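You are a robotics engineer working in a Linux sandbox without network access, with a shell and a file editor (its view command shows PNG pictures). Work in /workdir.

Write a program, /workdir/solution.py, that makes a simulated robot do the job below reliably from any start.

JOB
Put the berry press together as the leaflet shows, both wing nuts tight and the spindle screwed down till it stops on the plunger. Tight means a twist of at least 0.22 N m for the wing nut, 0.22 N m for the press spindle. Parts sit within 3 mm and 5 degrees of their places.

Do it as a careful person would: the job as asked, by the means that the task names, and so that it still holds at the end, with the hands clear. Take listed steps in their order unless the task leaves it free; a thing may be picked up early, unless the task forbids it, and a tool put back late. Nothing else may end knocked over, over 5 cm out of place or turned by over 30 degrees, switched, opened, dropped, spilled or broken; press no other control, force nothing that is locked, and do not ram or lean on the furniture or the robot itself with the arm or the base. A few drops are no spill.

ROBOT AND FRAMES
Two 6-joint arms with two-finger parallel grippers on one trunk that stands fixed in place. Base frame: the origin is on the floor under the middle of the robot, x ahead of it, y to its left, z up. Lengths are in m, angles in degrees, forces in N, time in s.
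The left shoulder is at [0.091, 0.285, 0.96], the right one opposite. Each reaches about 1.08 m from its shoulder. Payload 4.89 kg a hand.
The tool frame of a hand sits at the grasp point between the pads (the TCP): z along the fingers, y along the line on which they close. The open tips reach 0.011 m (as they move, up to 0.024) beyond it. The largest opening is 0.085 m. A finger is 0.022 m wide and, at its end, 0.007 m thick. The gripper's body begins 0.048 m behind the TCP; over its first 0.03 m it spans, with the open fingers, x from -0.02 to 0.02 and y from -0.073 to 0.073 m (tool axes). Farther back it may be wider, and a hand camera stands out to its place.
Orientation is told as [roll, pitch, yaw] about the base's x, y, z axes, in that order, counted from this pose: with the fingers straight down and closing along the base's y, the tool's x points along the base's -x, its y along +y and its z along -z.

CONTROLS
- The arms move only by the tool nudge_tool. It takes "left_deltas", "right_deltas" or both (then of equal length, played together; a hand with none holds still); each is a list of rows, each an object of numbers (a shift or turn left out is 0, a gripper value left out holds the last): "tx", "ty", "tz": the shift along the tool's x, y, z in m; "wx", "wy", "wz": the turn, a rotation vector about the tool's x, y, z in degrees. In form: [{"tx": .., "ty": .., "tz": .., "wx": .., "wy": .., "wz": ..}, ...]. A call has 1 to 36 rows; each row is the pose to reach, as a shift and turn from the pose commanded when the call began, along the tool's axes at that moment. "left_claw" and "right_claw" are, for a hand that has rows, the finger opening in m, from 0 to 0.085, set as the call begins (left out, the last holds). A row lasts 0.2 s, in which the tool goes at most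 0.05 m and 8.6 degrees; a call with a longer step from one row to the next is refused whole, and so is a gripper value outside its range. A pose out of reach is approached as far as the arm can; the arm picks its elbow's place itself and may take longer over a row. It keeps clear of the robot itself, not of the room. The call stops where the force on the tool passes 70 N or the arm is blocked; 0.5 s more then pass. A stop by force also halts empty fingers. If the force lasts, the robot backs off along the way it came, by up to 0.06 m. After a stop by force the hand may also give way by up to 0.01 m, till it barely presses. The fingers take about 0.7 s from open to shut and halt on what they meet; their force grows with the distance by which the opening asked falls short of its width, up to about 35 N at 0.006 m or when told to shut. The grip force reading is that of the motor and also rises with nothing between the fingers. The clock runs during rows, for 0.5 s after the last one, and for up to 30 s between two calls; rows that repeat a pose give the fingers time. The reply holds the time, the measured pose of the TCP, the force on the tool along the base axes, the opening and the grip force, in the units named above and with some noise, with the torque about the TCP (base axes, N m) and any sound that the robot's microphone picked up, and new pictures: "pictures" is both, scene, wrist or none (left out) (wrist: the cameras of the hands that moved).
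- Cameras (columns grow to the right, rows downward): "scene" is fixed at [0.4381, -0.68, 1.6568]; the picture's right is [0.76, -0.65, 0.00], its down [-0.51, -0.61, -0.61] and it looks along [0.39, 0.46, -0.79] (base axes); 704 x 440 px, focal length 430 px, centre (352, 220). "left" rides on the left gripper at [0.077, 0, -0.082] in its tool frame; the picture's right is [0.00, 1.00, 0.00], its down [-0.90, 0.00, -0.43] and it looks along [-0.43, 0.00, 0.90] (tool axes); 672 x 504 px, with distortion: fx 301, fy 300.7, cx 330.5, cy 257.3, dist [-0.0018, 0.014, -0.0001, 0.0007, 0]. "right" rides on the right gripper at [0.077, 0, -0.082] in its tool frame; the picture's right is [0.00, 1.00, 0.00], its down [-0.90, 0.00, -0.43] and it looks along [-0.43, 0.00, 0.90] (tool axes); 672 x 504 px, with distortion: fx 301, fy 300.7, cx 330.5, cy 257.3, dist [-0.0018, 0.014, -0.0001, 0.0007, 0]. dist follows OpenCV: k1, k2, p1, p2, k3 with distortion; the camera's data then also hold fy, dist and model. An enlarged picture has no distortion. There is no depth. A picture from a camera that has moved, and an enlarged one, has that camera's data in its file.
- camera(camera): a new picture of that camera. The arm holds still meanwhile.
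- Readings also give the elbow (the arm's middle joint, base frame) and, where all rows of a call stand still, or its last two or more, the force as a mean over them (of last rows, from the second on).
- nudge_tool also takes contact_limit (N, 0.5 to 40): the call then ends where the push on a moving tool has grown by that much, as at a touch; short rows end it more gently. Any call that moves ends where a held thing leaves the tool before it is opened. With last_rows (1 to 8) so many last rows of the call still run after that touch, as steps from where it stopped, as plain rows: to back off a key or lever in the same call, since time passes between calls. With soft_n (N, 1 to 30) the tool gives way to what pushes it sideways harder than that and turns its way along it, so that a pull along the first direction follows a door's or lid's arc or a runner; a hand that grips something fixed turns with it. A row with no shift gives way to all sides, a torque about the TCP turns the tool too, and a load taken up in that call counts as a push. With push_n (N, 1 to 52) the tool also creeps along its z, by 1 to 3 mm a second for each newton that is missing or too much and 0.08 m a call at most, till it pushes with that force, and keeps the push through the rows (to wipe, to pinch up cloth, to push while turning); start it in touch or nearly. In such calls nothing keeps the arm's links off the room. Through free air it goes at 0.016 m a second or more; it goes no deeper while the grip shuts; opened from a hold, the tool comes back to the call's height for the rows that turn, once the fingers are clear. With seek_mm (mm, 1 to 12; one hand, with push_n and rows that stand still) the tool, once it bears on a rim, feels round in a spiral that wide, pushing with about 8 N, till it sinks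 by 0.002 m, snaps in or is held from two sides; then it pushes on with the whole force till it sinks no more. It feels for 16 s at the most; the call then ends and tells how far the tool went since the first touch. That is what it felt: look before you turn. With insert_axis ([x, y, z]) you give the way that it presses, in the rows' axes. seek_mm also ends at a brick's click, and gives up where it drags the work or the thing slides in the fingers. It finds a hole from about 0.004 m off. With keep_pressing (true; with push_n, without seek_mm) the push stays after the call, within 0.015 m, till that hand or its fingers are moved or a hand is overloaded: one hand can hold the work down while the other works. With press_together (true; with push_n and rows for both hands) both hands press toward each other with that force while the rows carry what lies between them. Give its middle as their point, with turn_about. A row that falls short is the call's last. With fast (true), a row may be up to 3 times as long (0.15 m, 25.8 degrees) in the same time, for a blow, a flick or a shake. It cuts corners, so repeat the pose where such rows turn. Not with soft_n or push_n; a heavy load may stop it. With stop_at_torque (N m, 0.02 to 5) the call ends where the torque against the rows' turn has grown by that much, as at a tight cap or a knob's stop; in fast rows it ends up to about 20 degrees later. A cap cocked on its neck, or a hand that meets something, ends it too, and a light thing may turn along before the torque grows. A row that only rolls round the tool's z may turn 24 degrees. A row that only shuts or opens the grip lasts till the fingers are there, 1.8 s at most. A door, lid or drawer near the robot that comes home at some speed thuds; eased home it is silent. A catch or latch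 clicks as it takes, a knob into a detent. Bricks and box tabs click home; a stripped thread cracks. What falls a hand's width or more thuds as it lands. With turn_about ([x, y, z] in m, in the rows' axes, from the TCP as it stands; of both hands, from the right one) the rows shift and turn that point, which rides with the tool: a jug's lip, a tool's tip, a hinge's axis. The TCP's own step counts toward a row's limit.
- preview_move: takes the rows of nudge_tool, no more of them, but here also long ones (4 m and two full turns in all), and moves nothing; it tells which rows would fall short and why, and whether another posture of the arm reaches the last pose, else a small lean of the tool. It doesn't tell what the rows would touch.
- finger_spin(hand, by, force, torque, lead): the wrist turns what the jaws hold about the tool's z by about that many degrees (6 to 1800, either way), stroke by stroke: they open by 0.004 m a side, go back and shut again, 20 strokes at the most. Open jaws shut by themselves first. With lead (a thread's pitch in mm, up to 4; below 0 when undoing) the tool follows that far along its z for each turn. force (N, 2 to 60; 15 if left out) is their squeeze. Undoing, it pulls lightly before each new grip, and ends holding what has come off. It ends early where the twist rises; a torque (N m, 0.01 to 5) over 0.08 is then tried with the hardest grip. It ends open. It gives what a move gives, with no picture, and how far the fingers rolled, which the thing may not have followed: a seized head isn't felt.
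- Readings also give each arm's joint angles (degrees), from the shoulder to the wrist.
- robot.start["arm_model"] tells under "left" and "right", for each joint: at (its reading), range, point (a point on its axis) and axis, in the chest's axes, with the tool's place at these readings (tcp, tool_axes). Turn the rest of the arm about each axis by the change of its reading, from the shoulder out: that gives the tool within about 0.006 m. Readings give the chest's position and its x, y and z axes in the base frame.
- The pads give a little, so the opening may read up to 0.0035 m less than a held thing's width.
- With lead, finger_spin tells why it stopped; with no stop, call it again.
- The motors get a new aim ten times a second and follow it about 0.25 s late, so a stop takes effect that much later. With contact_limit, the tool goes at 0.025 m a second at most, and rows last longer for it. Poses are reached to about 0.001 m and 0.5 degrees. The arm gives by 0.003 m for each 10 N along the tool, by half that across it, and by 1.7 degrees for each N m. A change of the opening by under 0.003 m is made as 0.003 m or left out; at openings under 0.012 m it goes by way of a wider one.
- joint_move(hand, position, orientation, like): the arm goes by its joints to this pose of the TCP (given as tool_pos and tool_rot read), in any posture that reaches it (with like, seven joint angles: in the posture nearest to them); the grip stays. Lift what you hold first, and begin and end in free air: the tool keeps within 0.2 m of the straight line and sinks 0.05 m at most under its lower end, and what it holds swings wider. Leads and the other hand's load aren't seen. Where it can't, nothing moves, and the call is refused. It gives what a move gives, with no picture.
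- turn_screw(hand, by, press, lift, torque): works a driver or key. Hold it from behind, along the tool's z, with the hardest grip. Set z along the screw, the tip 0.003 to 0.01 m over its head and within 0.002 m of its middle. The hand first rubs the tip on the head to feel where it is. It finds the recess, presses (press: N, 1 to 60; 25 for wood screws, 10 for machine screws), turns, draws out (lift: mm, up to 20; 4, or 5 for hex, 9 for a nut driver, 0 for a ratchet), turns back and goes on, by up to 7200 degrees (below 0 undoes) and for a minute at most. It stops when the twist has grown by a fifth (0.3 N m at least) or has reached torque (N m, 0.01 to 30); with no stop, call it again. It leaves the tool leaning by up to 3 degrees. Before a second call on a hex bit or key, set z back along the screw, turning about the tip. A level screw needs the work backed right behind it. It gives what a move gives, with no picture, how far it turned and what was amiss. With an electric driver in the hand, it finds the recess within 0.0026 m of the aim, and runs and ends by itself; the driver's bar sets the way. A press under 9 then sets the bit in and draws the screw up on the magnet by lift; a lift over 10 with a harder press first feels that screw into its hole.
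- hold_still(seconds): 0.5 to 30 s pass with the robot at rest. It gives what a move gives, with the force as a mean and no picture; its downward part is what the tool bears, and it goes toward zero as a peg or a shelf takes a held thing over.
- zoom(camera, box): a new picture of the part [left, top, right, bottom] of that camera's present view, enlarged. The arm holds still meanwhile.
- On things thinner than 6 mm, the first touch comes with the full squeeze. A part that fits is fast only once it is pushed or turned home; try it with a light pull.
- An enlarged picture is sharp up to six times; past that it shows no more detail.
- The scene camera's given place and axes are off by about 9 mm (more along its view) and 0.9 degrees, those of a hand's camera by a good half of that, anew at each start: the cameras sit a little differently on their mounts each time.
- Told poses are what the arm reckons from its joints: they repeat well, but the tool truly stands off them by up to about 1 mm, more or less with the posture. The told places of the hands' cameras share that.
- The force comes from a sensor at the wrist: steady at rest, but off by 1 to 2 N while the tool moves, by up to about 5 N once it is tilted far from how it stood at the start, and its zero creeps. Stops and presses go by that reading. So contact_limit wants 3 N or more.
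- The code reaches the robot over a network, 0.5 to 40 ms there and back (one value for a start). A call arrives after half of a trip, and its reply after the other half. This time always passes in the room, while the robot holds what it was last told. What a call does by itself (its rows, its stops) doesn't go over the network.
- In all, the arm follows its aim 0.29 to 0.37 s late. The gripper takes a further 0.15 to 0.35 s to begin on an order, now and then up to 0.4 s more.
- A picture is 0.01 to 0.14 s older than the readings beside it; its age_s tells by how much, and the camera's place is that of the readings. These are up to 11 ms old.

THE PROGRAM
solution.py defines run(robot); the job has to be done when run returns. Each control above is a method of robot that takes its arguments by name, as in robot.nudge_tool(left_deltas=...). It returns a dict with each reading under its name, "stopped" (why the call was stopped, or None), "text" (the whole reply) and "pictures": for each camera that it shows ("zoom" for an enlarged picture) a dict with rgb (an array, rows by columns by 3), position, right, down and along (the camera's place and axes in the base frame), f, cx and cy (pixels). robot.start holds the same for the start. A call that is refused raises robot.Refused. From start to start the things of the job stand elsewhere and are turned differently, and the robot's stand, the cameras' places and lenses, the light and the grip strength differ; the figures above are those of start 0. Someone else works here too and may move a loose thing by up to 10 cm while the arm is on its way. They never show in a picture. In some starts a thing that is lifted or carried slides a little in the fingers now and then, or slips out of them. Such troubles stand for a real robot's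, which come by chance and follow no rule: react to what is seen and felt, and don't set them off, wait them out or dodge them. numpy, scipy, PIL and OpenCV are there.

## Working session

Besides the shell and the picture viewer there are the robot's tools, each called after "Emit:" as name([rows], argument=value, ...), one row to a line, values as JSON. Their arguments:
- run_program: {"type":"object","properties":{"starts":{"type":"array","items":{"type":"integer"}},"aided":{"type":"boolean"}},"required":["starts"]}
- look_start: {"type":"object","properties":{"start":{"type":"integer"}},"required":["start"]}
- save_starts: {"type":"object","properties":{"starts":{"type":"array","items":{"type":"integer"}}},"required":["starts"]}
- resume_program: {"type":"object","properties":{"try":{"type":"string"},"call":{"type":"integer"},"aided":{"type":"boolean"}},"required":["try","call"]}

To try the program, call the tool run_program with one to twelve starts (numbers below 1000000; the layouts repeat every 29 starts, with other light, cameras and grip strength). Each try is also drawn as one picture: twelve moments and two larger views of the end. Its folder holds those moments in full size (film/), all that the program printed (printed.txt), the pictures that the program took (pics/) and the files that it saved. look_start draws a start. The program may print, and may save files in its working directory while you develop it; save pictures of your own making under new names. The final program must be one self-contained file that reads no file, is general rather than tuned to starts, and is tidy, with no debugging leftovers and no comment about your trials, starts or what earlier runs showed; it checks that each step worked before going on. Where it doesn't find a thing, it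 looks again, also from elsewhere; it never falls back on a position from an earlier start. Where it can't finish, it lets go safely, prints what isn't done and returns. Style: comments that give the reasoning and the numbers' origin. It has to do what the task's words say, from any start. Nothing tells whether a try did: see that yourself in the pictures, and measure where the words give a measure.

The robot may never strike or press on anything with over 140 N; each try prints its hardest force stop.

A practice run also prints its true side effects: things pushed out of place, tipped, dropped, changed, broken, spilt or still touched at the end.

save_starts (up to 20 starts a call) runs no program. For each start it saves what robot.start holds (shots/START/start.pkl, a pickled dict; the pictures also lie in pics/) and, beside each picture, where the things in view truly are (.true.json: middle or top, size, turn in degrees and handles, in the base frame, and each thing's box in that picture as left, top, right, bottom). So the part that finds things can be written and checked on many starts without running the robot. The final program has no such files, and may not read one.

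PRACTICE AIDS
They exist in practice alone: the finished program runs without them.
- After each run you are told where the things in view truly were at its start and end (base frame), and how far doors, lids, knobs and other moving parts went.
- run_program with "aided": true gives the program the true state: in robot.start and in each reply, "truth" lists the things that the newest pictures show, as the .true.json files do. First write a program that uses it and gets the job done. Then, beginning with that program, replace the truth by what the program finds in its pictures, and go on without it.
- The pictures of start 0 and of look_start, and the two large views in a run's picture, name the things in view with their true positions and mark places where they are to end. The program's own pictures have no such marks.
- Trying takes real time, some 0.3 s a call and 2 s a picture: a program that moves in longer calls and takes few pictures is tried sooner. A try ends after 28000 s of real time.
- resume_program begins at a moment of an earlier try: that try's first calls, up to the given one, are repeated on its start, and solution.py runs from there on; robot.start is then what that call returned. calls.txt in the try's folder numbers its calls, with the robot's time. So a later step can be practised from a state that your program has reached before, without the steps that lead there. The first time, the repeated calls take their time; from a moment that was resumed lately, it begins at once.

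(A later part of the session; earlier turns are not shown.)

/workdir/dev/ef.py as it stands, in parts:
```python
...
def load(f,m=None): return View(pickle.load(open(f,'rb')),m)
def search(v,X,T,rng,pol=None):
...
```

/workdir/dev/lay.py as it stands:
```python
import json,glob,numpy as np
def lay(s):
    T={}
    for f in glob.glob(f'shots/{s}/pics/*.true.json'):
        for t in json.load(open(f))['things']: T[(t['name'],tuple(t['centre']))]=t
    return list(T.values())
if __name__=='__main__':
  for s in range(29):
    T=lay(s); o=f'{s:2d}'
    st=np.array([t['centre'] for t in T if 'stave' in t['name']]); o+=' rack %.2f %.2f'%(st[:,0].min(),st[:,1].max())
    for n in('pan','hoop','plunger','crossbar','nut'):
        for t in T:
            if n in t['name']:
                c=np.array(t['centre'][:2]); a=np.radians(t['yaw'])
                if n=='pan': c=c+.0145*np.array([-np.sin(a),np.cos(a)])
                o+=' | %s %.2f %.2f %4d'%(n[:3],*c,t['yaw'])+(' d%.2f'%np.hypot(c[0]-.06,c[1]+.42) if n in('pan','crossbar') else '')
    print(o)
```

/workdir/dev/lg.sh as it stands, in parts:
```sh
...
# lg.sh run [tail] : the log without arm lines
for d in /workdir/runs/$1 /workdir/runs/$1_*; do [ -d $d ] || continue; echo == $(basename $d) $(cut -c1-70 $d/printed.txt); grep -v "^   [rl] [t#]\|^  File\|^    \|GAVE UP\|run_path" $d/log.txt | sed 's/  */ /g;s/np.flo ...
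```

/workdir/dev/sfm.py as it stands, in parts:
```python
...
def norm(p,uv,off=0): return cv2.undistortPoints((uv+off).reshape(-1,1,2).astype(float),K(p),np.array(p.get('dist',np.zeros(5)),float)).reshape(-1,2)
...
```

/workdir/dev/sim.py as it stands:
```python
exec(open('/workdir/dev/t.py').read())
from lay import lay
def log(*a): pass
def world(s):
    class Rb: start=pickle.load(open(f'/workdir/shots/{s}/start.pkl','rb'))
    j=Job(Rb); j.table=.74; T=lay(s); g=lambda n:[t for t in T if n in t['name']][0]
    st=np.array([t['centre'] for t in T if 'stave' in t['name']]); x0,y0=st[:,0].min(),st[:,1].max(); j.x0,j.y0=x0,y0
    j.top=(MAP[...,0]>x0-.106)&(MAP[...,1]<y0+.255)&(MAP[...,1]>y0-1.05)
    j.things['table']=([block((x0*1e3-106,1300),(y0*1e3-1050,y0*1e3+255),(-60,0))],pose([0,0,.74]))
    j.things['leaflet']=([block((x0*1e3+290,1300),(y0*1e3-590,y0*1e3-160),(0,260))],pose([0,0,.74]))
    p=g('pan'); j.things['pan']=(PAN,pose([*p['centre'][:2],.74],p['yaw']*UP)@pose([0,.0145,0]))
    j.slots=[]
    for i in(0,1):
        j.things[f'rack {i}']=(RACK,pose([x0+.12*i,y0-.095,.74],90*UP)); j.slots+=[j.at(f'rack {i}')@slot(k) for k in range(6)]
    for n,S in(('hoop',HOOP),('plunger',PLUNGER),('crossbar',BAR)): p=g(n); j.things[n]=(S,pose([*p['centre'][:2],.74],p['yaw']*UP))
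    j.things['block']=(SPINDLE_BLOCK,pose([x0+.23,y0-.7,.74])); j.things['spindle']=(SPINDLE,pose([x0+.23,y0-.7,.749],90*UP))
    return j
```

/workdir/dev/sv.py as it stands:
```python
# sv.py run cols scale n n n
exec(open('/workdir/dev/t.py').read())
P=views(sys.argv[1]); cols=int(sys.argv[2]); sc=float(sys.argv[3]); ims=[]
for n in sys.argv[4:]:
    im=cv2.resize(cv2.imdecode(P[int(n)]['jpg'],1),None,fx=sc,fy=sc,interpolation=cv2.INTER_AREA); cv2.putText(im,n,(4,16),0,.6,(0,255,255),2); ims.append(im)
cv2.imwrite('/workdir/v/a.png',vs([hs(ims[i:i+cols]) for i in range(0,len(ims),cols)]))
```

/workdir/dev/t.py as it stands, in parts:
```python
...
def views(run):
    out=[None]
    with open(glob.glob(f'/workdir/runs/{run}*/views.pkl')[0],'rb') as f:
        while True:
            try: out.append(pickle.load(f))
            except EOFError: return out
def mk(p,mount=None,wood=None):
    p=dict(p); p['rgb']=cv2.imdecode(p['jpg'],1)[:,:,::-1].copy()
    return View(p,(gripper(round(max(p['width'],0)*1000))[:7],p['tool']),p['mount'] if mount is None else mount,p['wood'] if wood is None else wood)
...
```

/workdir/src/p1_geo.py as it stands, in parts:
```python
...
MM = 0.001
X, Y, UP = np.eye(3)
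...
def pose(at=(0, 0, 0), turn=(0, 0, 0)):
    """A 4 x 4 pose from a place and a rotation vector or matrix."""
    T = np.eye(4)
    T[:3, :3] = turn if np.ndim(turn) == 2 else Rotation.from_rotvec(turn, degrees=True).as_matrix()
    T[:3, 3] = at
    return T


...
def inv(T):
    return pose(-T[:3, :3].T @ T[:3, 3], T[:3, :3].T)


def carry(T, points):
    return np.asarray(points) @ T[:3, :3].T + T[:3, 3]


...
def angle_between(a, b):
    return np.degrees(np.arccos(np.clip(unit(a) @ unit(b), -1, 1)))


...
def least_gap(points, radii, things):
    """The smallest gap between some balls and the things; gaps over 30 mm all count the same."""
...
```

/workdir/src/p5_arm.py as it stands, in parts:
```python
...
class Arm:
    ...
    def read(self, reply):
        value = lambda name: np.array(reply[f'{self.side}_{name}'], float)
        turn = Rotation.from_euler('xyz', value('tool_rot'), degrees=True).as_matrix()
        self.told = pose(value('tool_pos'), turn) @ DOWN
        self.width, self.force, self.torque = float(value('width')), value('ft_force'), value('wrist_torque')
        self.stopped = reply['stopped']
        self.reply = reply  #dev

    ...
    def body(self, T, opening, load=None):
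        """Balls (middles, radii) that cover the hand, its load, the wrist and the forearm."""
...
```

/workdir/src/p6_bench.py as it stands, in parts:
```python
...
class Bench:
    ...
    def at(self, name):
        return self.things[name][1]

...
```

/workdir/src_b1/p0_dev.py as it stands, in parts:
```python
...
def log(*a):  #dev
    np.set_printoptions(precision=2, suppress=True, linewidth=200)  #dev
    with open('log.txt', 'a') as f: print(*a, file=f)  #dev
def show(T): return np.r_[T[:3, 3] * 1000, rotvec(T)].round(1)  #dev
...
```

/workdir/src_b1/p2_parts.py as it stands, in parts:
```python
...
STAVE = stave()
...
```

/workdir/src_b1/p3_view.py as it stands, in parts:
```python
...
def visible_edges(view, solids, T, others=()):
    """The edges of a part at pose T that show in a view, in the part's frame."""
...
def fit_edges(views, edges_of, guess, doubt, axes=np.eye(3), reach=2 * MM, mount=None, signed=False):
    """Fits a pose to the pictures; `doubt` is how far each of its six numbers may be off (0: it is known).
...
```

```bash
cd /workdir; f(){ grep -v "^  File\|^    [a-z^~]\|GAVE UP\|run_path" runs/026_start$1/log.txt | sed 's/  */ /g;s/np.float64//g;s/the force on the tool.*/STOP/;s/{.contact_limit.: /{cl/' | cut -c1-150; }; echo == 0; f 0 | grep -n "^wing\|nut score\|leaflet\|^table"; f 0 | tac | sed '/^STEP/q' | tac | cut -c1-110 | tail -42; echo == 2; f 2 | grep "^wing\|nut score\|leaflet"; f 2 | tac | sed '/^STEP/q' | tac | tail -8; python - <<'EOF'
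import pickle
f=open('/workdir/runs/026_start7/truth.pkl','rb'); L=[]
while True:
    try: L.append(pickle.load(f))
    except EOFError: break
print(len(L)); print(L[-1][0],L[-1][1],L[-1][2][-1])
EOF
```

```text
== 0
45:nut score 0.6092275
46:nut score 0.5962554
48:table [ 0. 0. 739.1 0. 0. 0. ]
49:leaflet 5 [ 0. 0. 739.1 0. 0. 0. ]
50:leaflet 6 [ 0. 0. 739.1 0. 0. 0. ]
58:wing nut 0 [1016. 196. 748.1 90. 0. 0. ]
59:wing nut 1 [1080. -522. 748.1 90. 0. 0. ]
 l #636 t1098 [ 799.7 0.3 1060. ] err [-0.3 0.3 0.2] [-0.1 0.2 0.3] F [-0.8 -0.4 0.7] Tz 0.030 w 85.1 c85 
 l #638 t1100 [ 800. 220. 1060.6] err [-0. -0. 0.8] [ 0.1 -0.3 -0.3] F [-1.5 -0.3 0. ] Tz 0.020 w 85.1 c85 
 l #640 t1103 [ 799.6 440.1 1060.1] err [-0.4 0.1 0.3] [ 0.1 -0.2 0.1] F [-0.8 -0.1 0.6] Tz 0.010 w 85.1 c85 
 l #642 t1106 [419.2 620.1 940.7] err [-0.8 0.1 0.9] [ 0. 0.2 -0.2] F [-1.1 -0.5 0.7] Tz 0.000 w 85.1 
 r #643 t1109 [ 721.1 -679.3 1059. ] err [ 1.1 0.7 -0.8] [-0.1 0.1 0.4] F [ 0. -0.5 -0.6] Tz 0.020 w 85.1 c85 
 r #645 t1112 [ 720.2 -460.4 1060.5] err [ 0.2 -0.4 0.7] [-0.2 0.1 -0.1] F [ 0.1 -0.8 -0.7] Tz 0.010 w 85.1 c8
 r #647 t1114 [ 720.6 -240.4 1060.1] err [ 0.6 -0.4 0.3] [-0. -0.2 -0.2] F [ 0.6 -0.5 -0.8] Tz 0.020 w 85.1 c8
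 r #649 t1116 [ 721. -19.8 1060.5] err [1. 0.2 0.7] [ 0.1 0.3 -0.2] F [ 0.5 -0.5 -0.7] Tz 0.020 w 85.1 c85 
 r #651 t1118 [ 800.2 -20.1 1060.3] err [ 0.2 -0.1 0.5] [0.1 0. 0. ] F [-0.2 0.3 -1. ] Tz 0.020 w 85.1 c85 
 r #653 t1120 [ 800.6 -240.4 1060.1] err [ 0.6 -0.4 0.3] [ 0.1 -0.1 0. ] F [ 0.4 0.4 -0.8] Tz 0.010 w 85.1 c85
 r #655 t1123 [ 800.3 -460.1 1060.2] err [ 0.3 -0.1 0.4] [ 0.2 -0.1 0.1] F [ 0.7 0.4 -0.5] Tz 0.020 w 85.1 c85
 r #657 t1125 [ 799.5 -680.5 1060.8] err [-0.5 -0.5 1. ] [-0.3 -0.1 0.1] F [ 0.2 -0.1 -1.1] Tz 0.020 w 85.1 c8
 r #659 t1131 [1003.1 -172. 933. ] err [ 1. -1.1 0.5] [ 0.1 -0. -0.1] F [-0.2 0. -0.4] Tz 0.020 w 85.1 c85 
sight wing nut 1 180 [1074. -164. 739.1 0. 0. 0. ] [1064.8 -149.7 748.1 87.7 38.2 59.7] from last [ 12. -40. -
 r #662 t1139 [ 971.6 -124.8 870.9] err [ 0.1 0. -0.4] [-0.1 0.1 -0.2] F [ 0.2 0.2 -0.9] Tz 0.020 w 85.1 c85 
sight wing nut 1 182 [1074. -166. 739.1 0. 0. 0. ] [1062.3 -167.3 748.1 66.4 85.1 101.9] from last [ 12. -42. 
 r #665 t1148 [ 995.8 -164.7 830.9] err [-0.3 0.6 -0.5] [0.1 0. 0.1] F [ 0.1 0.3 -0.6] Tz 0.010 w 85.1 c85 
 r #666 t1150 [1000.9 -172.3 823.2] err [ 0. 0.9 -0.5] [-0.1 0.1 0.1] F [ 0.1 0.5 -0.6] Tz 0.010 w 85.1 c85 
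sight wing nut 1 184 [1074. -166. 739.1 0. 0. 0. ] [1065.3 -169.7 748. 49. 90.6 92.2] from last [ 12. -42. -9.
 r #669 t1161 [1022. -385.5 1028.1] err [ 0. 0.6 -0.4] [ 0.1 -0.2 0.2] F [-0.3 0.7 -1. ] Tz 0.000 w 85.1 c85 
 r #670 t1164 [1043.5 -392.2 932. ] err [ 0.4 1.2 -0.4] [-0.1 0. 0.1] F [ 0.2 0.1 -0.8] Tz 0.040 w 85.1 c85 
sight wing nut 1 186 [ 984. -370. 739.1 0. 0. 0. ] [ 971.6 -377. 747.9 0.7 101.7 104. ] from last [-130. 52. -
 r #673 t1169 [1043.1 -449.2 932.3] err [-0.2 0.7 -0.1] [-0. 0. 0.] F [-0.2 0.4 -1. ] Tz 0.010 w 85.1 c85 
sight wing nut 1 188 [ 976. -408. 739.1 0. 0. 0. ] [ 961.6 -397.2 748. 87.2 31.9 27.7] from last [-138. 14. -9
 r #676 t1177 [1041.5 -391.6 823.5] err [ 0.2 0.1 -0.2] [-0. -0.1 -0. ] F [ 0.2 0.5 -0.4] Tz 0.000 w 85.1 c85 
sight wing nut 1 190 [1124. -418. 739.1 0. 0. 0. ] [1121.7 -435.6 748.1 -6.8 112.1 113.7] from last [10. 4. -9
 r #679 t1184 [ 996.1 -154.1 932.8] err [-0.2 -0.4 0.4] [-0.1 -0.1 0.2] F [-0.2 0.4 -0.3] Tz 0.020 w 85.1 c85 
sight wing nut 1 192 [1076. -162. 739.1 0. 0. 0. ] [1061. -155.5 748.1 79. 54.1 79.6] from last [ 4. 2. -9.] 0
 r #682 t1188 [ 982. -161.5 871.4] err [ 0.4 -0.2 0.2] [ 0.2 -0.1 0. ] F [-0.2 0.5 0.1] Tz 0.010 w 85.1 c85 
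sight wing nut 1 194 [1076. -164. 739.1 0. 0. 0. ] [1061.5 -155.8 748.2 79.5 54.1 79.5] from last [ 4. -0. -9.
 r #685 t1197 [1008.6 -210.3 824.1] err [-0.3 0.4 0.4] [ 0.2 -0.1 -0.2] F [ 0. 0.4 -1. ] Tz 0.010 w 85.1 c85 
 r #686 t1198 [1008.6 -210.2 824.1] err [-0.3 0.5 0.4] [ 0.2 -0.1 -0.1] F [ 0. 0.2 -0.9] Tz 0.010 w 85.1 c85 
sight wing nut 1 196 [1154. -134. 739.1 0. 0. 0. ] [1134.1 -122.6 748.2 75.3 54.5 58.4] from last [82. 30. -9.
 r #689 t1208 [1046.8 -345.9 940.7] err [-0.6 -0.3 0.3] [-0.2 -0. -0.2] F [-0.1 -0.3 -0.3] Tz 0.050 w 85.1 c85
sight wing nut 1 198 [1122. -420. 739.1 0. 0. 0. ] [1113.8 -432.9 748.2 35.7 106.4 105.6] from last [ 22. -78.
 r #692 t1211 [1031.8 -375.9 933.3] err [ 0.2 -0.7 0.8] [0. 0.1 0.1] F [ 0.4 0.6 -0.9] Tz 0.000 w 85.1 c85 
sight wing nut 1 200 [1112. -360. 739.1 0. 0. 0. ] [1111.2 -343.7 748.2 87.3 9.1 42.9] from last [ 12. -18. -9
 r #695 t1218 [1025.7 -314.2 826.3] err [0.5 3.2 2.6] [-0.4 0.2 -0.1] F [2.1 6.6 3.7] Tz -0.060 w 84.5 c85 
sight wing nut 1 202 [1122. -414. 739.1 0. 0. 0. ] [1110.1 -427. 748. 33.3 89.9 80.4] from last [ 22. -72. -9.
 ('the second wing nut', lambda: job.set_nut(1)), ('the spindle', job.set_spindle),
 ~~~~~~~~~~~^^^

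== 2
nut score 0.58954036
nut score 0.5818388
leaflet 3 [ 0. 0. 740.1 0. 0. 0. ]
leaflet 4 [ 0. 0. 740.1 0. 0. 0. ]
leaflet 5 [ 0. 0. 740.1 0. 0. 0. ]
wing nut 0 [686. 286. 749.1 90. 0. 0. ]
wing nut 1 [ 990. -498. 749.1 90. 0. 0. ]
STEP 7 call 519 real 1263
 r #520 t875 [ 995.7 -511. 902.2] err [-1. -0.7 0.5] [ 0.1 0.1 -0.4] F [0.2 0. 0.7] Tz 0.010 w 85.2 c85 
sight wing nut 1 125 [ 952. -496. 740.1 0. 0. 0. ] [ 968.3 -498.8 749.2 66.3 -72.6 -72.6] from last [-38. 14. -9.] 0.74
 ('the second wing nut', lambda: job.set_nut(1)), ('the spindle', job.set_spindle),
 ~~~~~~~~~~~^^^

377
377 113 {'name': 'crossbar', 'centre': [0.78, -0.196, 0.933], 'size': [0.228, 0.03, 0.026], 'yaw': -24.0, 'tilt': 0, 'foot_top_z': [0.92, 0.946]}
```

```bash
cd /workdir; cat dev/t.py dev/rp.py; python dev/sv.py 026_start2 3 0.6 123 124 125 17 18 19
```

```text
import sys,pickle,time,glob
exec(''.join(open(f).read() for f in sorted(glob.glob('/workdir/src/p[0-9]*.py'))))
sys.path.insert(0,'/workdir/dev')
np.set_printoptions(precision=2,suppress=True,linewidth=170)
from ef import hs,vs
def toolpose(st,h): return pose(st[h+'_tool_pos'],Rotation.from_euler('xyz',st[h+'_tool_rot'],degrees=True).as_matrix())@DOWN
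def loadv(f,mount=np.zeros(6)):
    p=pickle.load(open(f,'rb')); h=p['cam']; st=p['state']
    return View(p,(gripper(round(st[h+'_width']*1000)),toolpose(st,h)),mount)
def draw(v,P,col=(0,255,0),sc=1,im=None):
    if im is None: im=cv2.resize(v.rgb[:,:,::-1],None,fx=sc,fy=sc,interpolation=cv2.INTER_CUBIC)
    for u in (v.pixels(P)+.5)*sc-.5:
        if 0<=u[0]<im.shape[1]-1 and 0<=u[1]<im.shape[0]-1: im[int(round(u[1])),int(round(u[0]))]=col; im[int(round(u[1])),int(round(u[0]))+1]=col
    return im
def show(T): return np.r_[T[:3,3]*1000,rotvec(T)]
def views(run):
    out=[None]
    with open(glob.glob(f'/workdir/runs/{run}*/views.pkl')[0],'rb') as f:
        while True:
            try: out.append(pickle.load(f))
            except EOFError: return out
def mk(p,mount=None,wood=None):
    p=dict(p); p['rgb']=cv2.imdecode(p['jpg'],1)[:,:,::-1].copy()
    return View(p,(gripper(round(max(p['width'],0)*1000))[:7],p['tool']),p['mount'] if mount is None else mount,p['wood'] if wood is None else wood)
def tune(name,groups,build,p,doubt,steps=(1,.5,.25,.12)):
    """groups: list of [views, pose, others]"""
    def ev(p,groups):
        S=build(*p); sc=[]; out=[]
        for V,g,others in groups:
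            e=lambda v,T:visible_edges(v,S,T,others)
            T,q,_=fit_edges(V,e,g,doubt,reach=1*MM); out.append((T,q))
            for v in V:
                P,D=e(v,T); P=carry(T,P); f,n,c=seek_edges(v,P,D@T[:3,:3].T,3,False); sc.append((np.exp(-(((v.pixels(P)-f)*n).sum(1)/1.2)**2)*c).mean())
        return np.mean(sc),out
    p=np.array(p,float); best,o=ev(p,groups)
    for st in steps:
      for rep in range(2):
        for i in range(len(p)):
            for d in(st,-st):
                while True:
                    r=p.copy(); r[i]+=d; s,oo=ev(r,groups)
                    if s>best+1e-3: best,p,o=s,r,oo
                    else: break
    print(name,p,round(best,2)); [print('   ',show(T),round(q,2)) for T,q in o]; return build(*p),o
# rp.py run : replays look_round on stored pictures
exec(open('/workdir/dev/t.py').read())
def log(*a): print(*a)
def replay(run):
    P=views(run); s=int(run.split('start')[1])
    class Rb: start=pickle.load(open(f'/workdir/shots/{s%29}/start.pkl','rb'))
    j=Job(Rb); j.done=[]; N=[0]
    def play(self,poses,claw=None,**o): self.told=self.aim=poses[-1]; self.stopped=None
    def look(self,target=None,radius=None):
        N[0]+=1; p=P[N[0]]; assert p['side']==self.side; v=mk(dict(p,wood=self.wood),self.mount); v.n=N[0]; return v
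    Arm.play,Arm.look=play,look
    return j,P
if __name__=='__main__' and sys.argv[0].endswith('rp.py'):
    j,P=replay(sys.argv[1])
    try: j.look_round()
    except Exception as e: print('EXC',repr(e),spot.score)
    for n,(S,T) in j.things.items(): n[:5]=='stave' or print(n,show(T),S[0].low,S[0].high)
    if j.top is not None: cv2.imwrite('/workdir/v/a.png',(np.clip(j.room()*2500,0,255)[::-1,::-1]).astype('u1'))
```

View /workdir/v/a.png

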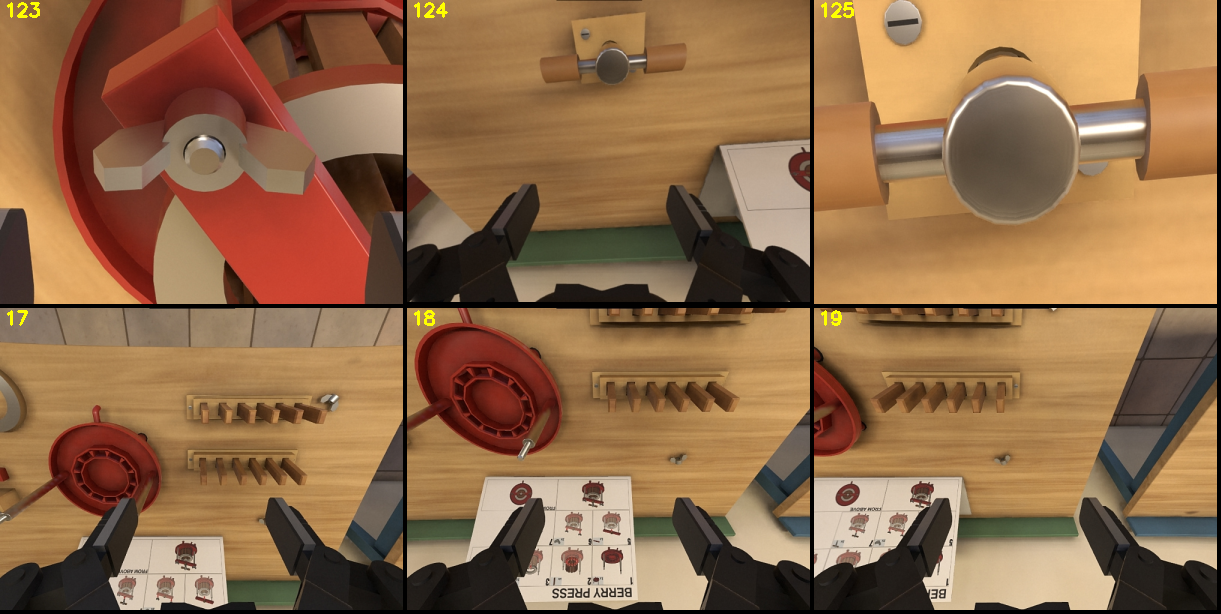

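```bash
cd /workdir; cat > dev/tr.py <<'EOF'
import pickle,sys,glob,numpy as np
def truth(run):
    f=open(glob.glob(f'/workdir/runs/{run}*/truth.pkl')[0],'rb'); L=[]
    while True:
        try: L.append(pickle.load(f))
        except EOFError: return L
if sys.argv[0].endswith('tr.py'):
  for run in sys.argv[2:]:
    print('==',run); seen={}
    for n,pic,T in truth(run):
        for t in T:
            if not any(k in t['name'] for k in sys.argv[1].split(',')): continue
            key=(t['name'],); c=np.array(t['centre'])
            old=seen.setdefault(t['name'],[])
            if all(np.linalg.norm(c-o)>.004 for o in old):
                old.append(c); print('  #%d p%d'%(n,pic),t['name'][-7:],t['centre'],t['yaw'],t.get('tilt'))
EOF
python dev/tr.py nut,hoop,plunger,crossbar,spindle 026_start7 | head -40; python dev/tr.py hoop,plunger,crossbar,pan 026_start0 026_start2 026_start1 026_start6 026_start8 026_start10| awk '{printf "%s;", $0} /==/{print ""}' | cut -c1-900
```

```text
== 026_start7
  #1 p1 plunger [0.76, -0.741, 0.798] -76.0 0
  #1 p1 op hoop [0.731, -0.463, 0.747] 91.0 0
  #1 p1 rossbar [0.874, -0.623, 0.753] 102.0 0
  #300 p88 op hoop [0.731, -0.465, 0.767] 90.0 0
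  #302 p89 op hoop [0.78, -0.196, 0.897] 126.0 0
  #306 p90 op hoop [0.78, -0.196, 0.876] 126.0 0
  #318 p94 plunger [0.76, -0.741, 0.818] -76.0 0
  #320 p95 plunger [0.78, -0.196, 0.953] -42.0 0
  #325 p96 plunger [0.78, -0.196, 0.838] -42.0 0
  #337 p100 rossbar [0.874, -0.623, 0.773] 102.0 0
  #339 p101 rossbar [0.779, -0.195, 0.971] -23.0 1
  #342 p102 rossbar [0.78, -0.196, 0.933] -24.0 0
== 026_start0;
  #1 p1 ess pan [0.801, -0.081, 0.846] -111.0 0;  #1 p1 plunger [0.773, -0.573, 0.798] -154.0 0;  #1 p1 op hoop [0.766, -0.328, 0.747] -89.0 0;  #1 p1 rossbar [0.906, -0.477, 0.753] 100.0 0;  #59 p27 ess pan [0.747, -0.103, 0.846] -112.0 0;  #356 p108 op hoop [0.767, -0.329, 0.767] -90.0 0;  #358 p109 op hoop [0.759, -0.109, 0.898] -83.0 1;  #363 p110 op hoop [0.761, -0.109, 0.876] -83.0 0;  #375 p114 plunger [0.772, -0.573, 0.818] -154.0 0;  #377 p115 plunger [0.759, -0.11, 0.956] -114.0 0;  #382 p116 plunger [0.761, -0.11, 0.838] -114.0 0;  #394 p120 rossbar [0.907, -0.477, 0.772] 99.0 0;  #396 p121 rossbar [0.761, -0.109, 0.973] -113.0 0;  #399 p122 rossbar [0.761, -0.109, 0.933] -112.0 0;== 026_start2;
  #1 p1 ess pan [0.825, -0.2, 0.846] -90.0 0;  #1 p1 plunger [0.742, -0.595, 0.798] 172.0 0;  #1 p1 op hoop [0.684, -0.429, 0.747] -127.0 0;  #1 p1 rossbar [0.851, -0.582, 0.753] 85.0 0;  #59 p27 ess pan [0.798, -0.209, 0.846] -90.0 0;  #267 p84 op hoop [0.683, -0.428, 0.767] -128.0 0;  #269 p85 op hoop [0.813, -0.209, 0.897] -98.0 0;  #272 p86 op hoop [0.813, -0.209, 0.876] -98.0 0;  #284 p90 plunger [0.742, -0.595, 0.818] 172.0 0;  #286 p91 plunger [0.812, -0.209, 0.956] -160.0 0;  #291 p92 plunger [0.814, -0.21, 0.838] -160.0 0;  #303 p96 rossbar [0.851, -0.582, 0.773] 85.0 0;  #305 p97 rossbar [0.815, -0.208, 0.972] -90.0 0;  #308 p98 rossbar [0.814, -0.209, 0.933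] -89.0 0;== 026_start1;
  #1 p1 ess pan [0.845, -0.159, 0.846] -84.0 0;  #1 p1 plunger [0.663, -0.548, 0.798] -54.0 0;  #1 p1 op hoop [0.729, -0.395, 0.747] -85.0 0;  #1 p1 rossbar [0.88, -0.61, 0.753] 32.0 0;  #59 p27 ess pan [0.79, -0.178, 0.846] -87.0 0;== 026_start6;
  #1 p1 ess pan [0.847, -0.171, 0.846] -177.0 0;  #1 p1 plunger [0.744, -0.69, 0.798] 27.0 0;  #1 p1 op hoop [0.798, -0.454, 0.747] 22.0 0;  #1 p1 rossbar [0.925, -0.644, 0.753] -143.0 0;  #60 p27 ess pan [0.772, -0.19, 0.846] -179.0 0;== 026_start8;
  #1 p1 ess pan [0.825, -0.15, 0.846] -90.0 0;  #1 p1 plunger [0.724, -0.551, 0.798] 56.0 0;  #1 p1 op hoop [0.695, -0.388, 0.747] -100.0 0;  #1 p1 rossbar [0.847, -0.438, 0.753] -92.0 0;  #59 p27 ess pan [0.788, -0.165, 0.846] -90.0 0;== 026_start10;
  #1 p1 ess pan [0.796, -0.176, 0.846] 19.0 0;  #1 p1 plunger [0.729, -0.616, 0.798] -4.0 0;  #1 p1 op hoop [0.717, -0.439, 0.747] -87.0 0;  #1 p1 rossbar [0.848, -0.482, 0.753] -100.0 0;  #60 p27 ess pan [0.767, -0.185, 0.846] 21.0 0;
```

```bash
cd /workdir; cat > /tmp/ih.py <<'EOF'
exec(open('/workdir/dev/t.py').read())
from tr import truth
import re
for s in (0,1,2,6,7,8,10):
    run=f'026_start{s}'; P=views(run); L=truth(run); byp={}
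    for n,pic,T in L: byp.setdefault(pic,[]).append(T)
    out=[]; prev=None
    for l in open(f'/workdir/runs/{run}/log.txt'):
        if l.startswith('TRANSFER'): out.append('|')
        m=re.match(r'in hand (\D+?)( \d+)? (\d+) \[',l)
        if m:
            k=int(m[3]); tool=P[k]['tool']; T=byp[k][-1]; c=[t for t in T if m[1].split()[-1] in t['name']]
            if not c: out.append('?'); continue
            t=min(c,key=lambda t:np.linalg.norm(np.array(t['centre'])-tool[:3,3])); d=carry(inv(tool),t['centre'])*1000
            out.append('%s%.0f,%.0f,%.0f t%s'%(m[1][0],*d,t['tilt']))
    print(s,' '.join(out))
EOF
python /tmp/ih.py
```

```text
0 | s-1,1,49 t1 s0,-2,48 t0 | s1,-1,48 t0 s-1,-1,49 t1 | s5,-0,49 t0 s6,-1,48 t1 | s-11,1,47 t0 s-13,-1,47 t0 | s11,-1,47 t0 s11,2,47 t1 | s0,0,49 t0 s0,0,50 t1 | s1,0,48 t0 s1,1,48 t0 | s-2,-1,49 t0 s1,-1,49 t0 | s-1,-0,48 t0 s-1,1,49 t1 | s-0,-0,49 t0 s-0,0,50 t0 | s0,1,49 t0 s1,0,49 t0 | s-2,-1,49 t0 s-1,-1,49 t1 | s-1,-1,50 t0 s-0,-1,50 t1 | s0,0,49 t1 s-0,-1,48 t1 | s0,0,49 t0 s1,0,49 t0 | s-0,-1,49 t0 s2,-2,50 t1 | s-2,-1,48 t1 s1,-1,48 t1 | s-0,0,49 t0 s0,-0,49 t1 | s-2,-1,49 t0 s-2,0,49 t1 | h-1,56,16 t0 h-0,56,16 t1 | p-0,-0,56 t0 p-1,-1,57 t0 | c-1,1,12 t0 c0,-1,12 t0 | ? ? | ? ? | ? ? ? ?
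1 | s-1,1,49 t1 s-1,-1,49 t1 | s-1,2,49 t1 s-1,2,49 t1 | s0,-1,49 t0 s1,-0,49 t1 | s0,-1,49 t0 s0,1,49 t1 | s7,-0,48 t1 s5,-1,49 t2 | s6,0,48 t0 s6,-1,48 t1 | s6,-0,49 t1 s6,-0,47 t1 | s8,-1,48 t0 s8,1,51 t1 | s12,-1,47 t1 s12,0,50 t1
2 | s-0,1,50 t1 s-1,-1,50 t1 | s0,1,49 t0 s0,0,49 t1 | s1,-1,50 t0 s1,-1,50 t0 | s1,-1,49 t0 s2,0,49 t1 | s0,-1,50 t0 s0,1,50 t1 | s0,-1,50 t0 s-1,-1,49 t1 | s1,-1,50 t0 s1,-1,50 t1 | s1,-1,50 t0 s1,0,49 t1 | s7,-0,49 t0 s7,1,49 t1 | s7,-1,50 t0 s6,0,49 t1 | s12,-1,47 t0 s12,0,48 t1 | s0,-1,50 t0 s0,-1,50 t1 | s1,-0,49 t0 s-0,-0,49 t1 | h1,-58,17 t0 h2,-57,17 t0 | p1,-2,57 t0 p1,-0,57 t0 | c-0,-1,13 t0 c0,1,14 t0 | ? ? ? ?
6 | s0,0,50 t0 s0,-1,49 t0 | s-0,1,50 t0 s-0,-1,49 t1 | s0,-1,49 t0 s-0,-1,50 t1 | s0,-1,49 t0 s-0,-1,49 t1 | s7,-1,49 t0 s7,-1,48 t0 | s6,-2,48 t0 s7,0,48 t1 | s7,-1,48 t0 s7,0,51 t1 | s5,-2,48 t0 s4,-1,49 t0 | s13,-1,47 t0 s12,-2,48 t1 | s18,-1,44 t0 s18,-1,47 t0 | s0,-0,50 t0 s1,0,50 t1 | s-0,0,50 t0 s0,0,50 t1 | s0,-1,48 t0 s1,-1,50 t0 | s1,-1,49 t0 s1,1,53 t1
7 | s-1,1,50 t0 s0,0,50 t1 | s-0,-0,49 t0 s0,1,49 t0 | s1,1,50 t0 s-0,0,50 t1 | s0,0,50 t0 s0,0,49 t1 | s7,1,49 t1 s7,1,50 t1 | s6,1,49 t0 s7,0,49 t1 | s7,0,49 t0 s6,1,49 t1 | s6,1,49 t0 s5,0,49 t1 | s12,1,49 t0 s11,0,48 t0 | s-19,-1,45 t0 s-17,0,45 t1 | s-1,-0,49 t0 s-1,-0,50 t1 | s1,-0,50 t0 s1,-0,50 t1 | s0,1,49 t1 s1,0,50 t1 | s-0,0,51 t0 s-1,1,51 t1 | h0,57,17 t0 h-0,58,17 t0 | p1,-0,57 t0 p1,-0,57 t0 | c-1,1,13 t0 c1,-0,13 t1 | ? ? | ?
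8 | s-1,-1,51 t0 s-1,1,50 t1 | s-1,-1,50 t0 s-1,-2,49 t1 | s-2,1,51 t0 s-1,-0,53 t1 | s-2,0,49 t0 s-1,-0,49 t1 | s-2,-0,50 t0 s-1,-1,49 t1 | s5,0,50 t0 s5,0,51 t1 | s4,0,49 t0 s5,-0,50 t1 | s4,0,50 t0 s5,-1,50 t1 | s10,0,49 t0 s11,-0,48 t1 | s10,-0,48 t1 s11,-0,48 t1 | s-1,0,50 t0 s-1,0,50 t1 | s-0,-0,50 t0 s0,-1,50 t1 | s-2,-1,50 t1 s-2,0,49 t1 | s-2,1,50 t0
10 | s1,-1,50 t0 s-1,-1,50 t0 | s1,-0,50 t0 s-0,-0,50 t1 | s-1,-1,50 t0
```

```bash
cd /workdir; grep -n "^spindle\|^block\|^table\|^leaflet" runs/026_start0/log.txt; cat > /tmp/sp.py <<'EOF'
exec(open('/workdir/dev/sim.py').read())
j=world(0); P=views('026_start0'); a=j.right
print(show(j.at('spindle')))
for k in range(140,len(P),2):
    if P[k]['side']=='right':
        T=P[k]['tool']; g=least_gap(*a.body(T,.085),[j.things['spindle']])
        if g<.029: print(k,show(T),round(g*1000,1))
EOF
python /tmp/sp.py; grep " r #6[0-9][0-9]\| r #5[6-9][0-9]" runs/026_start0/log.txt | python -c "
import sys,re
for l in sys.stdin:
    F=[float(x) for x in re.search(r'F \[(.*?)\]',l)[1].split()]
    if max(map(abs,F))>2.2 and int(re.search('#(\d+)',l)[1])>585: print(l[:130])
" 2>/dev/null; python dev/sv.py 026_start0 3 0.6 185 187 189 197 199 201
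```

```text
48:table [  0.    0.  739.1   0.    0.    0. ]
49:leaflet 5 [  0.    0.  739.1   0.    0.    0. ]
50:leaflet 6 [  0.    0.  739.1   0.    0.    0. ]
56:spindle [666.  136.  748.1   0.    0.   90. ]
57:block [666.  136.  739.1   0.    0.    0. ]
[ 980. -400.  749.    0.    0.   90.]
162 [1059.69 -486.84  844.3   -84.41  135.61  -21.26] 9.2
190 [1041.49 -391.71  823.38 -158.29   57.8   -33.75] -4.9
202 [1025.66 -314.15  826.31 -160.17   51.56  -33.09] -3.9
   r #695 t1218 [1025.7 -314.2  826.3] err [0.5 3.2 2.6] [-0.4  0.2 -0.1] F [2.1 6.6 3.7] Tz -0.060 w 84.5 c85   
```

View /workdir/v/a.png

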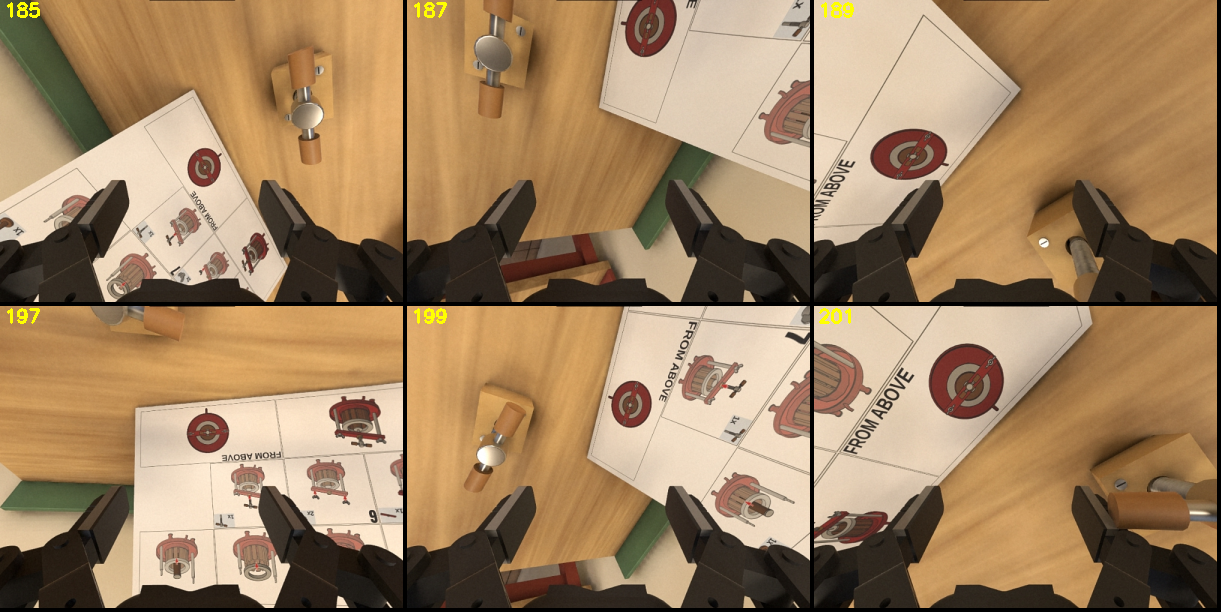

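```bash
cd /workdir; cat > /tmp/ih2.py <<'EOF'
exec(open('/workdir/dev/t.py').read())
import re
def fit(v,tool,solids,held,doubt,reach):
    def e(v,T):
        p,t=visible_edges(v,solids,T@inv(held)); return carry(inv(held),p),t@held[:3,:3]
    T,q,_=fit_edges([v],e,tool,doubt,tool[:3,:3],reach=reach); return held@inv(T)@tool,show(inv(tool)@T),q
for s in (1,6,8):
    run=f'026_start{s}'; P=views(run); first=None
    for l in open(f'/workdir/runs/{run}/log.txt'):
        if l.startswith('TRANSFER'): g=np.array(re.search(r'grip \[(.*)\]',l)[1].split(),float); held=pose(g[:3]*MM,g[3:]); first=True
        m=re.match(r'in hand stave \d+ (\d+) \[',l)
        if m:
            k=int(m[1]); v=mk(P[k]); tool=P[k]['tool']
            if first: held,d,q=fit(v,tool,STAVE,held,[1.5*MM,.4*MM,.4*MM,.5,.7,.5],1.5*MM); print(s,k,'tilt %.0f'%angle_between(tool[:3,2],-UP),d[[0,2,4]],'%.2f'%q,end=' -> ')
            else:
                r=[fit(v,tool,STAVE,held@pose([0,0,-z*MM]),[.5*MM,.3*MM,1.5*MM,.3,.7,.3],1.5*MM) for z in (0,2,4,6,8)]
                i=int(np.argmax([a[2] for a in r])); print(r[i][1][[0,2,4]]+[0,2*i,0],' '.join('%.2f'%a[2] for a in r))
            first=False
    print()
EOF
python /tmp/ih2.py
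```

```text
1 30 tilt 0 [-0.    0.58 -0.95] 0.85 -> [-0.61  0.52  0.27] 0.84 0.59 0.69 0.63 0.74
1 34 tilt 0 [-0.47  0.39 -0.8 ] 0.94 -> [-0.41  0.93  0.13] 0.89 0.89 0.71 0.66 0.70
1 38 tilt 0 [ 0.06  0.24 -0.84] 0.91 -> [-0.11 -0.01  0.15] 0.74 0.64 0.50 0.52 0.54
1 42 tilt 0 [ 0.27  0.1  -0.88] 0.64 -> [-0.16  0.52  0.18] 0.72 0.71 0.62 0.53 0.56
1 46 tilt 10 [ 0.33  0.33 -1.24] 0.71 -> [0.08 4.76 1.07] 0.75 0.56 0.63 0.81 0.77
1 50 tilt 10 [-0.19  0.18 -1.04] 0.64 -> [-0.09 -0.07 -0.09] 0.70 0.58 0.61 0.63 0.58
1 54 tilt 10 [-0.23  0.14 -1.32] 0.60 -> [-0.11 -0.2  -0.03] 0.69 0.48 0.42 0.45 0.50
1 58 tilt 10 [ 0.87  0.13 -1.07] 0.72 -> [ 0.1   1.87 -0.14] 0.79 0.86 0.72 0.55 0.55
1 62 tilt 20 [ 0.75  0.2  -0.32] 0.72 -> [-0.06  2.78  0.11] 0.69 0.66 0.71 0.60 0.61

6 30 tilt 0 [-0.18  0.39 -0.8 ] 0.88 -> [0.27 7.43 0.12] 0.43 0.47 0.50 0.43 0.51
6 34 tilt 0 [-0.56  0.48 -0.92] 0.88 -> [-0.16  0.32  0.22] 0.91 0.89 0.62 0.65 0.65
6 38 tilt 0 [ 0.14  0.34 -0.93] 0.82 -> [-0.29  1.1   0.57] 0.72 0.76 0.57 0.57 0.46
6 42 tilt 0 [-0.07  0.37 -0.67] 0.83 -> [-0.12 -0.22  0.24] 0.75 0.75 0.54 0.51 0.51
6 46 tilt 10 [ 0.65  0.25 -1.02] 0.89 -> [-0.03  0.34  0.22] 0.75 0.74 0.62 0.55 0.51
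6 50 tilt 10 [-0.34  0.31 -1.09] 0.93 -> [-0.28  0.68  0.22] 0.76 0.77 0.48 0.63 0.53
6 54 tilt 10 [-0.1   0.39 -0.82] 0.84 -> [-0.21  3.34  0.24] 0.53 0.73 0.72 0.54 0.55
6 58 tilt 10 [-0.56  0.57  0.29] 0.87 -> [ 0.22 -0.04  1.1 ] 0.96 0.97 0.69 0.66 0.62
6 62 tilt 20 [ 0.13  0.43 -1.39] 0.87 -> [ 0.27  1.02 -0.17] 0.84 0.86 0.64 0.60 0.65
6 66 tilt 30 [-0.28  0.76 -0.94] 0.84 -> [-0.08  4.16 -0.24] 0.66 0.71 0.78 0.70 0.72
6 70 tilt 0 [ 0.77  0.14 -0.47] 0.92 -> [ 0.21 -0.19 -0.27] 0.97 0.97 0.60 0.68 0.70
6 74 tilt 0 [-0.11  0.1  -0.36] 0.85 -> [-0.07  0.03  0.03] 0.91 0.90 0.76 0.67 0.62
6 78 tilt 0 [-0.43  0.22 -0.55] 0.90 -> [0.39 2.07 0.01] 0.70 0.82 0.82 0.61 0.60
6 82 tilt 0 [ 0.99  0.28 -0.79] 0.83 -> [-0.19  2.28  0.13] 0.75 0.76 0.77 0.55 0.58

8 30 tilt 0 [ 0.66  0.36 -0.86] 0.80 -> [-0.7  -0.53  0.01] 0.92 0.54 0.51 0.53 0.64
8 34 tilt 0 [-0.06  0.31 -0.98] 0.95 -> [0.12 0.07 0.04] 0.96 0.97 0.51 0.61 0.56
8 38 tilt 1 [ 0.77  0.1  -1.04] 0.92 -> [0.26 2.56 0.16] 0.58 0.67 0.70 0.49 0.54
8 42 tilt 0 [-0.04  0.19 -0.82] 0.87 -> [-0.34  0.6   0.22] 0.68 0.71 0.42 0.42 0.48
8 46 tilt 0 [ 0.09  0.19 -0.78] 0.90 -> [-0.39  0.72  0.15] 0.59 0.59 0.52 0.46 0.38
8 50 tilt 10 [ 0.02  0.17 -1.07] 0.87 -> [ 0.48  0.9  -0.2 ] 0.85 0.85 0.85 0.60 0.57
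8 54 tilt 10 [ 0.25  0.31 -1.58] 0.84 -> [-0.35 -1.02 -0.3 ] 0.66 0.40 0.52 0.48 0.48
8 58 tilt 10 [-0.08  0.25 -1.06] 0.89 -> [ 0.51 -0.97 -0.06] 0.86 0.81 0.49 0.57 0.53
8 62 tilt 20 [ 0.48  0.21 -1.83] 0.96 -> [0.03 0.13 0.15] 0.85 0.87 0.57 0.53 0.46
8 66 tilt 20 [ 0.38  0.31 -1.46] 0.85 -> [-0.23 -0.71 -0.28] 0.82 0.78 0.54 0.57 0.51
8 70 tilt 0 [-0.24 -0.18  0.47] 0.99 -> [ 0.33 -0.67  1.17] 0.87 0.65 0.69 0.68 0.72
8 74 tilt 0 [ 0.42 -0.07 -0.5 ] 0.91 -> [ 0.16 -0.16  0.01] 0.98 0.98 0.69 0.70 0.60
8 78 tilt 0 [-0.21  0.29 -0.51] 0.82 -> [ 0.4  -1.38 -0.36] 0.71 0.54 0.50 0.51 0.46
8 82 tilt 0 [-0.32  0.09 -0.92] 0.90 -> 
```

```bash
cd /workdir; cat dev/ov.py; python dev/sv.py 026_start1 3 0.62 46 47 62 63 38 39
```

```text
# ov.py run model 'x y z wx wy wz' n n ... : overlay
exec(open('/workdir/dev/t.py').read())
P=views(sys.argv[1]); S=eval(sys.argv[2]); p=np.array(sys.argv[3].strip('[]').split(),float); T=pose(p[:3]/1000,p[3:])
ims=[]
for n in sys.argv[4:]:
    v=mk(P[int(n)]); ims.append(draw(v,carry(T,visible_edges(v,S,T)[0])))
cv2.imwrite('/workdir/v/a.png',hs(ims))
```

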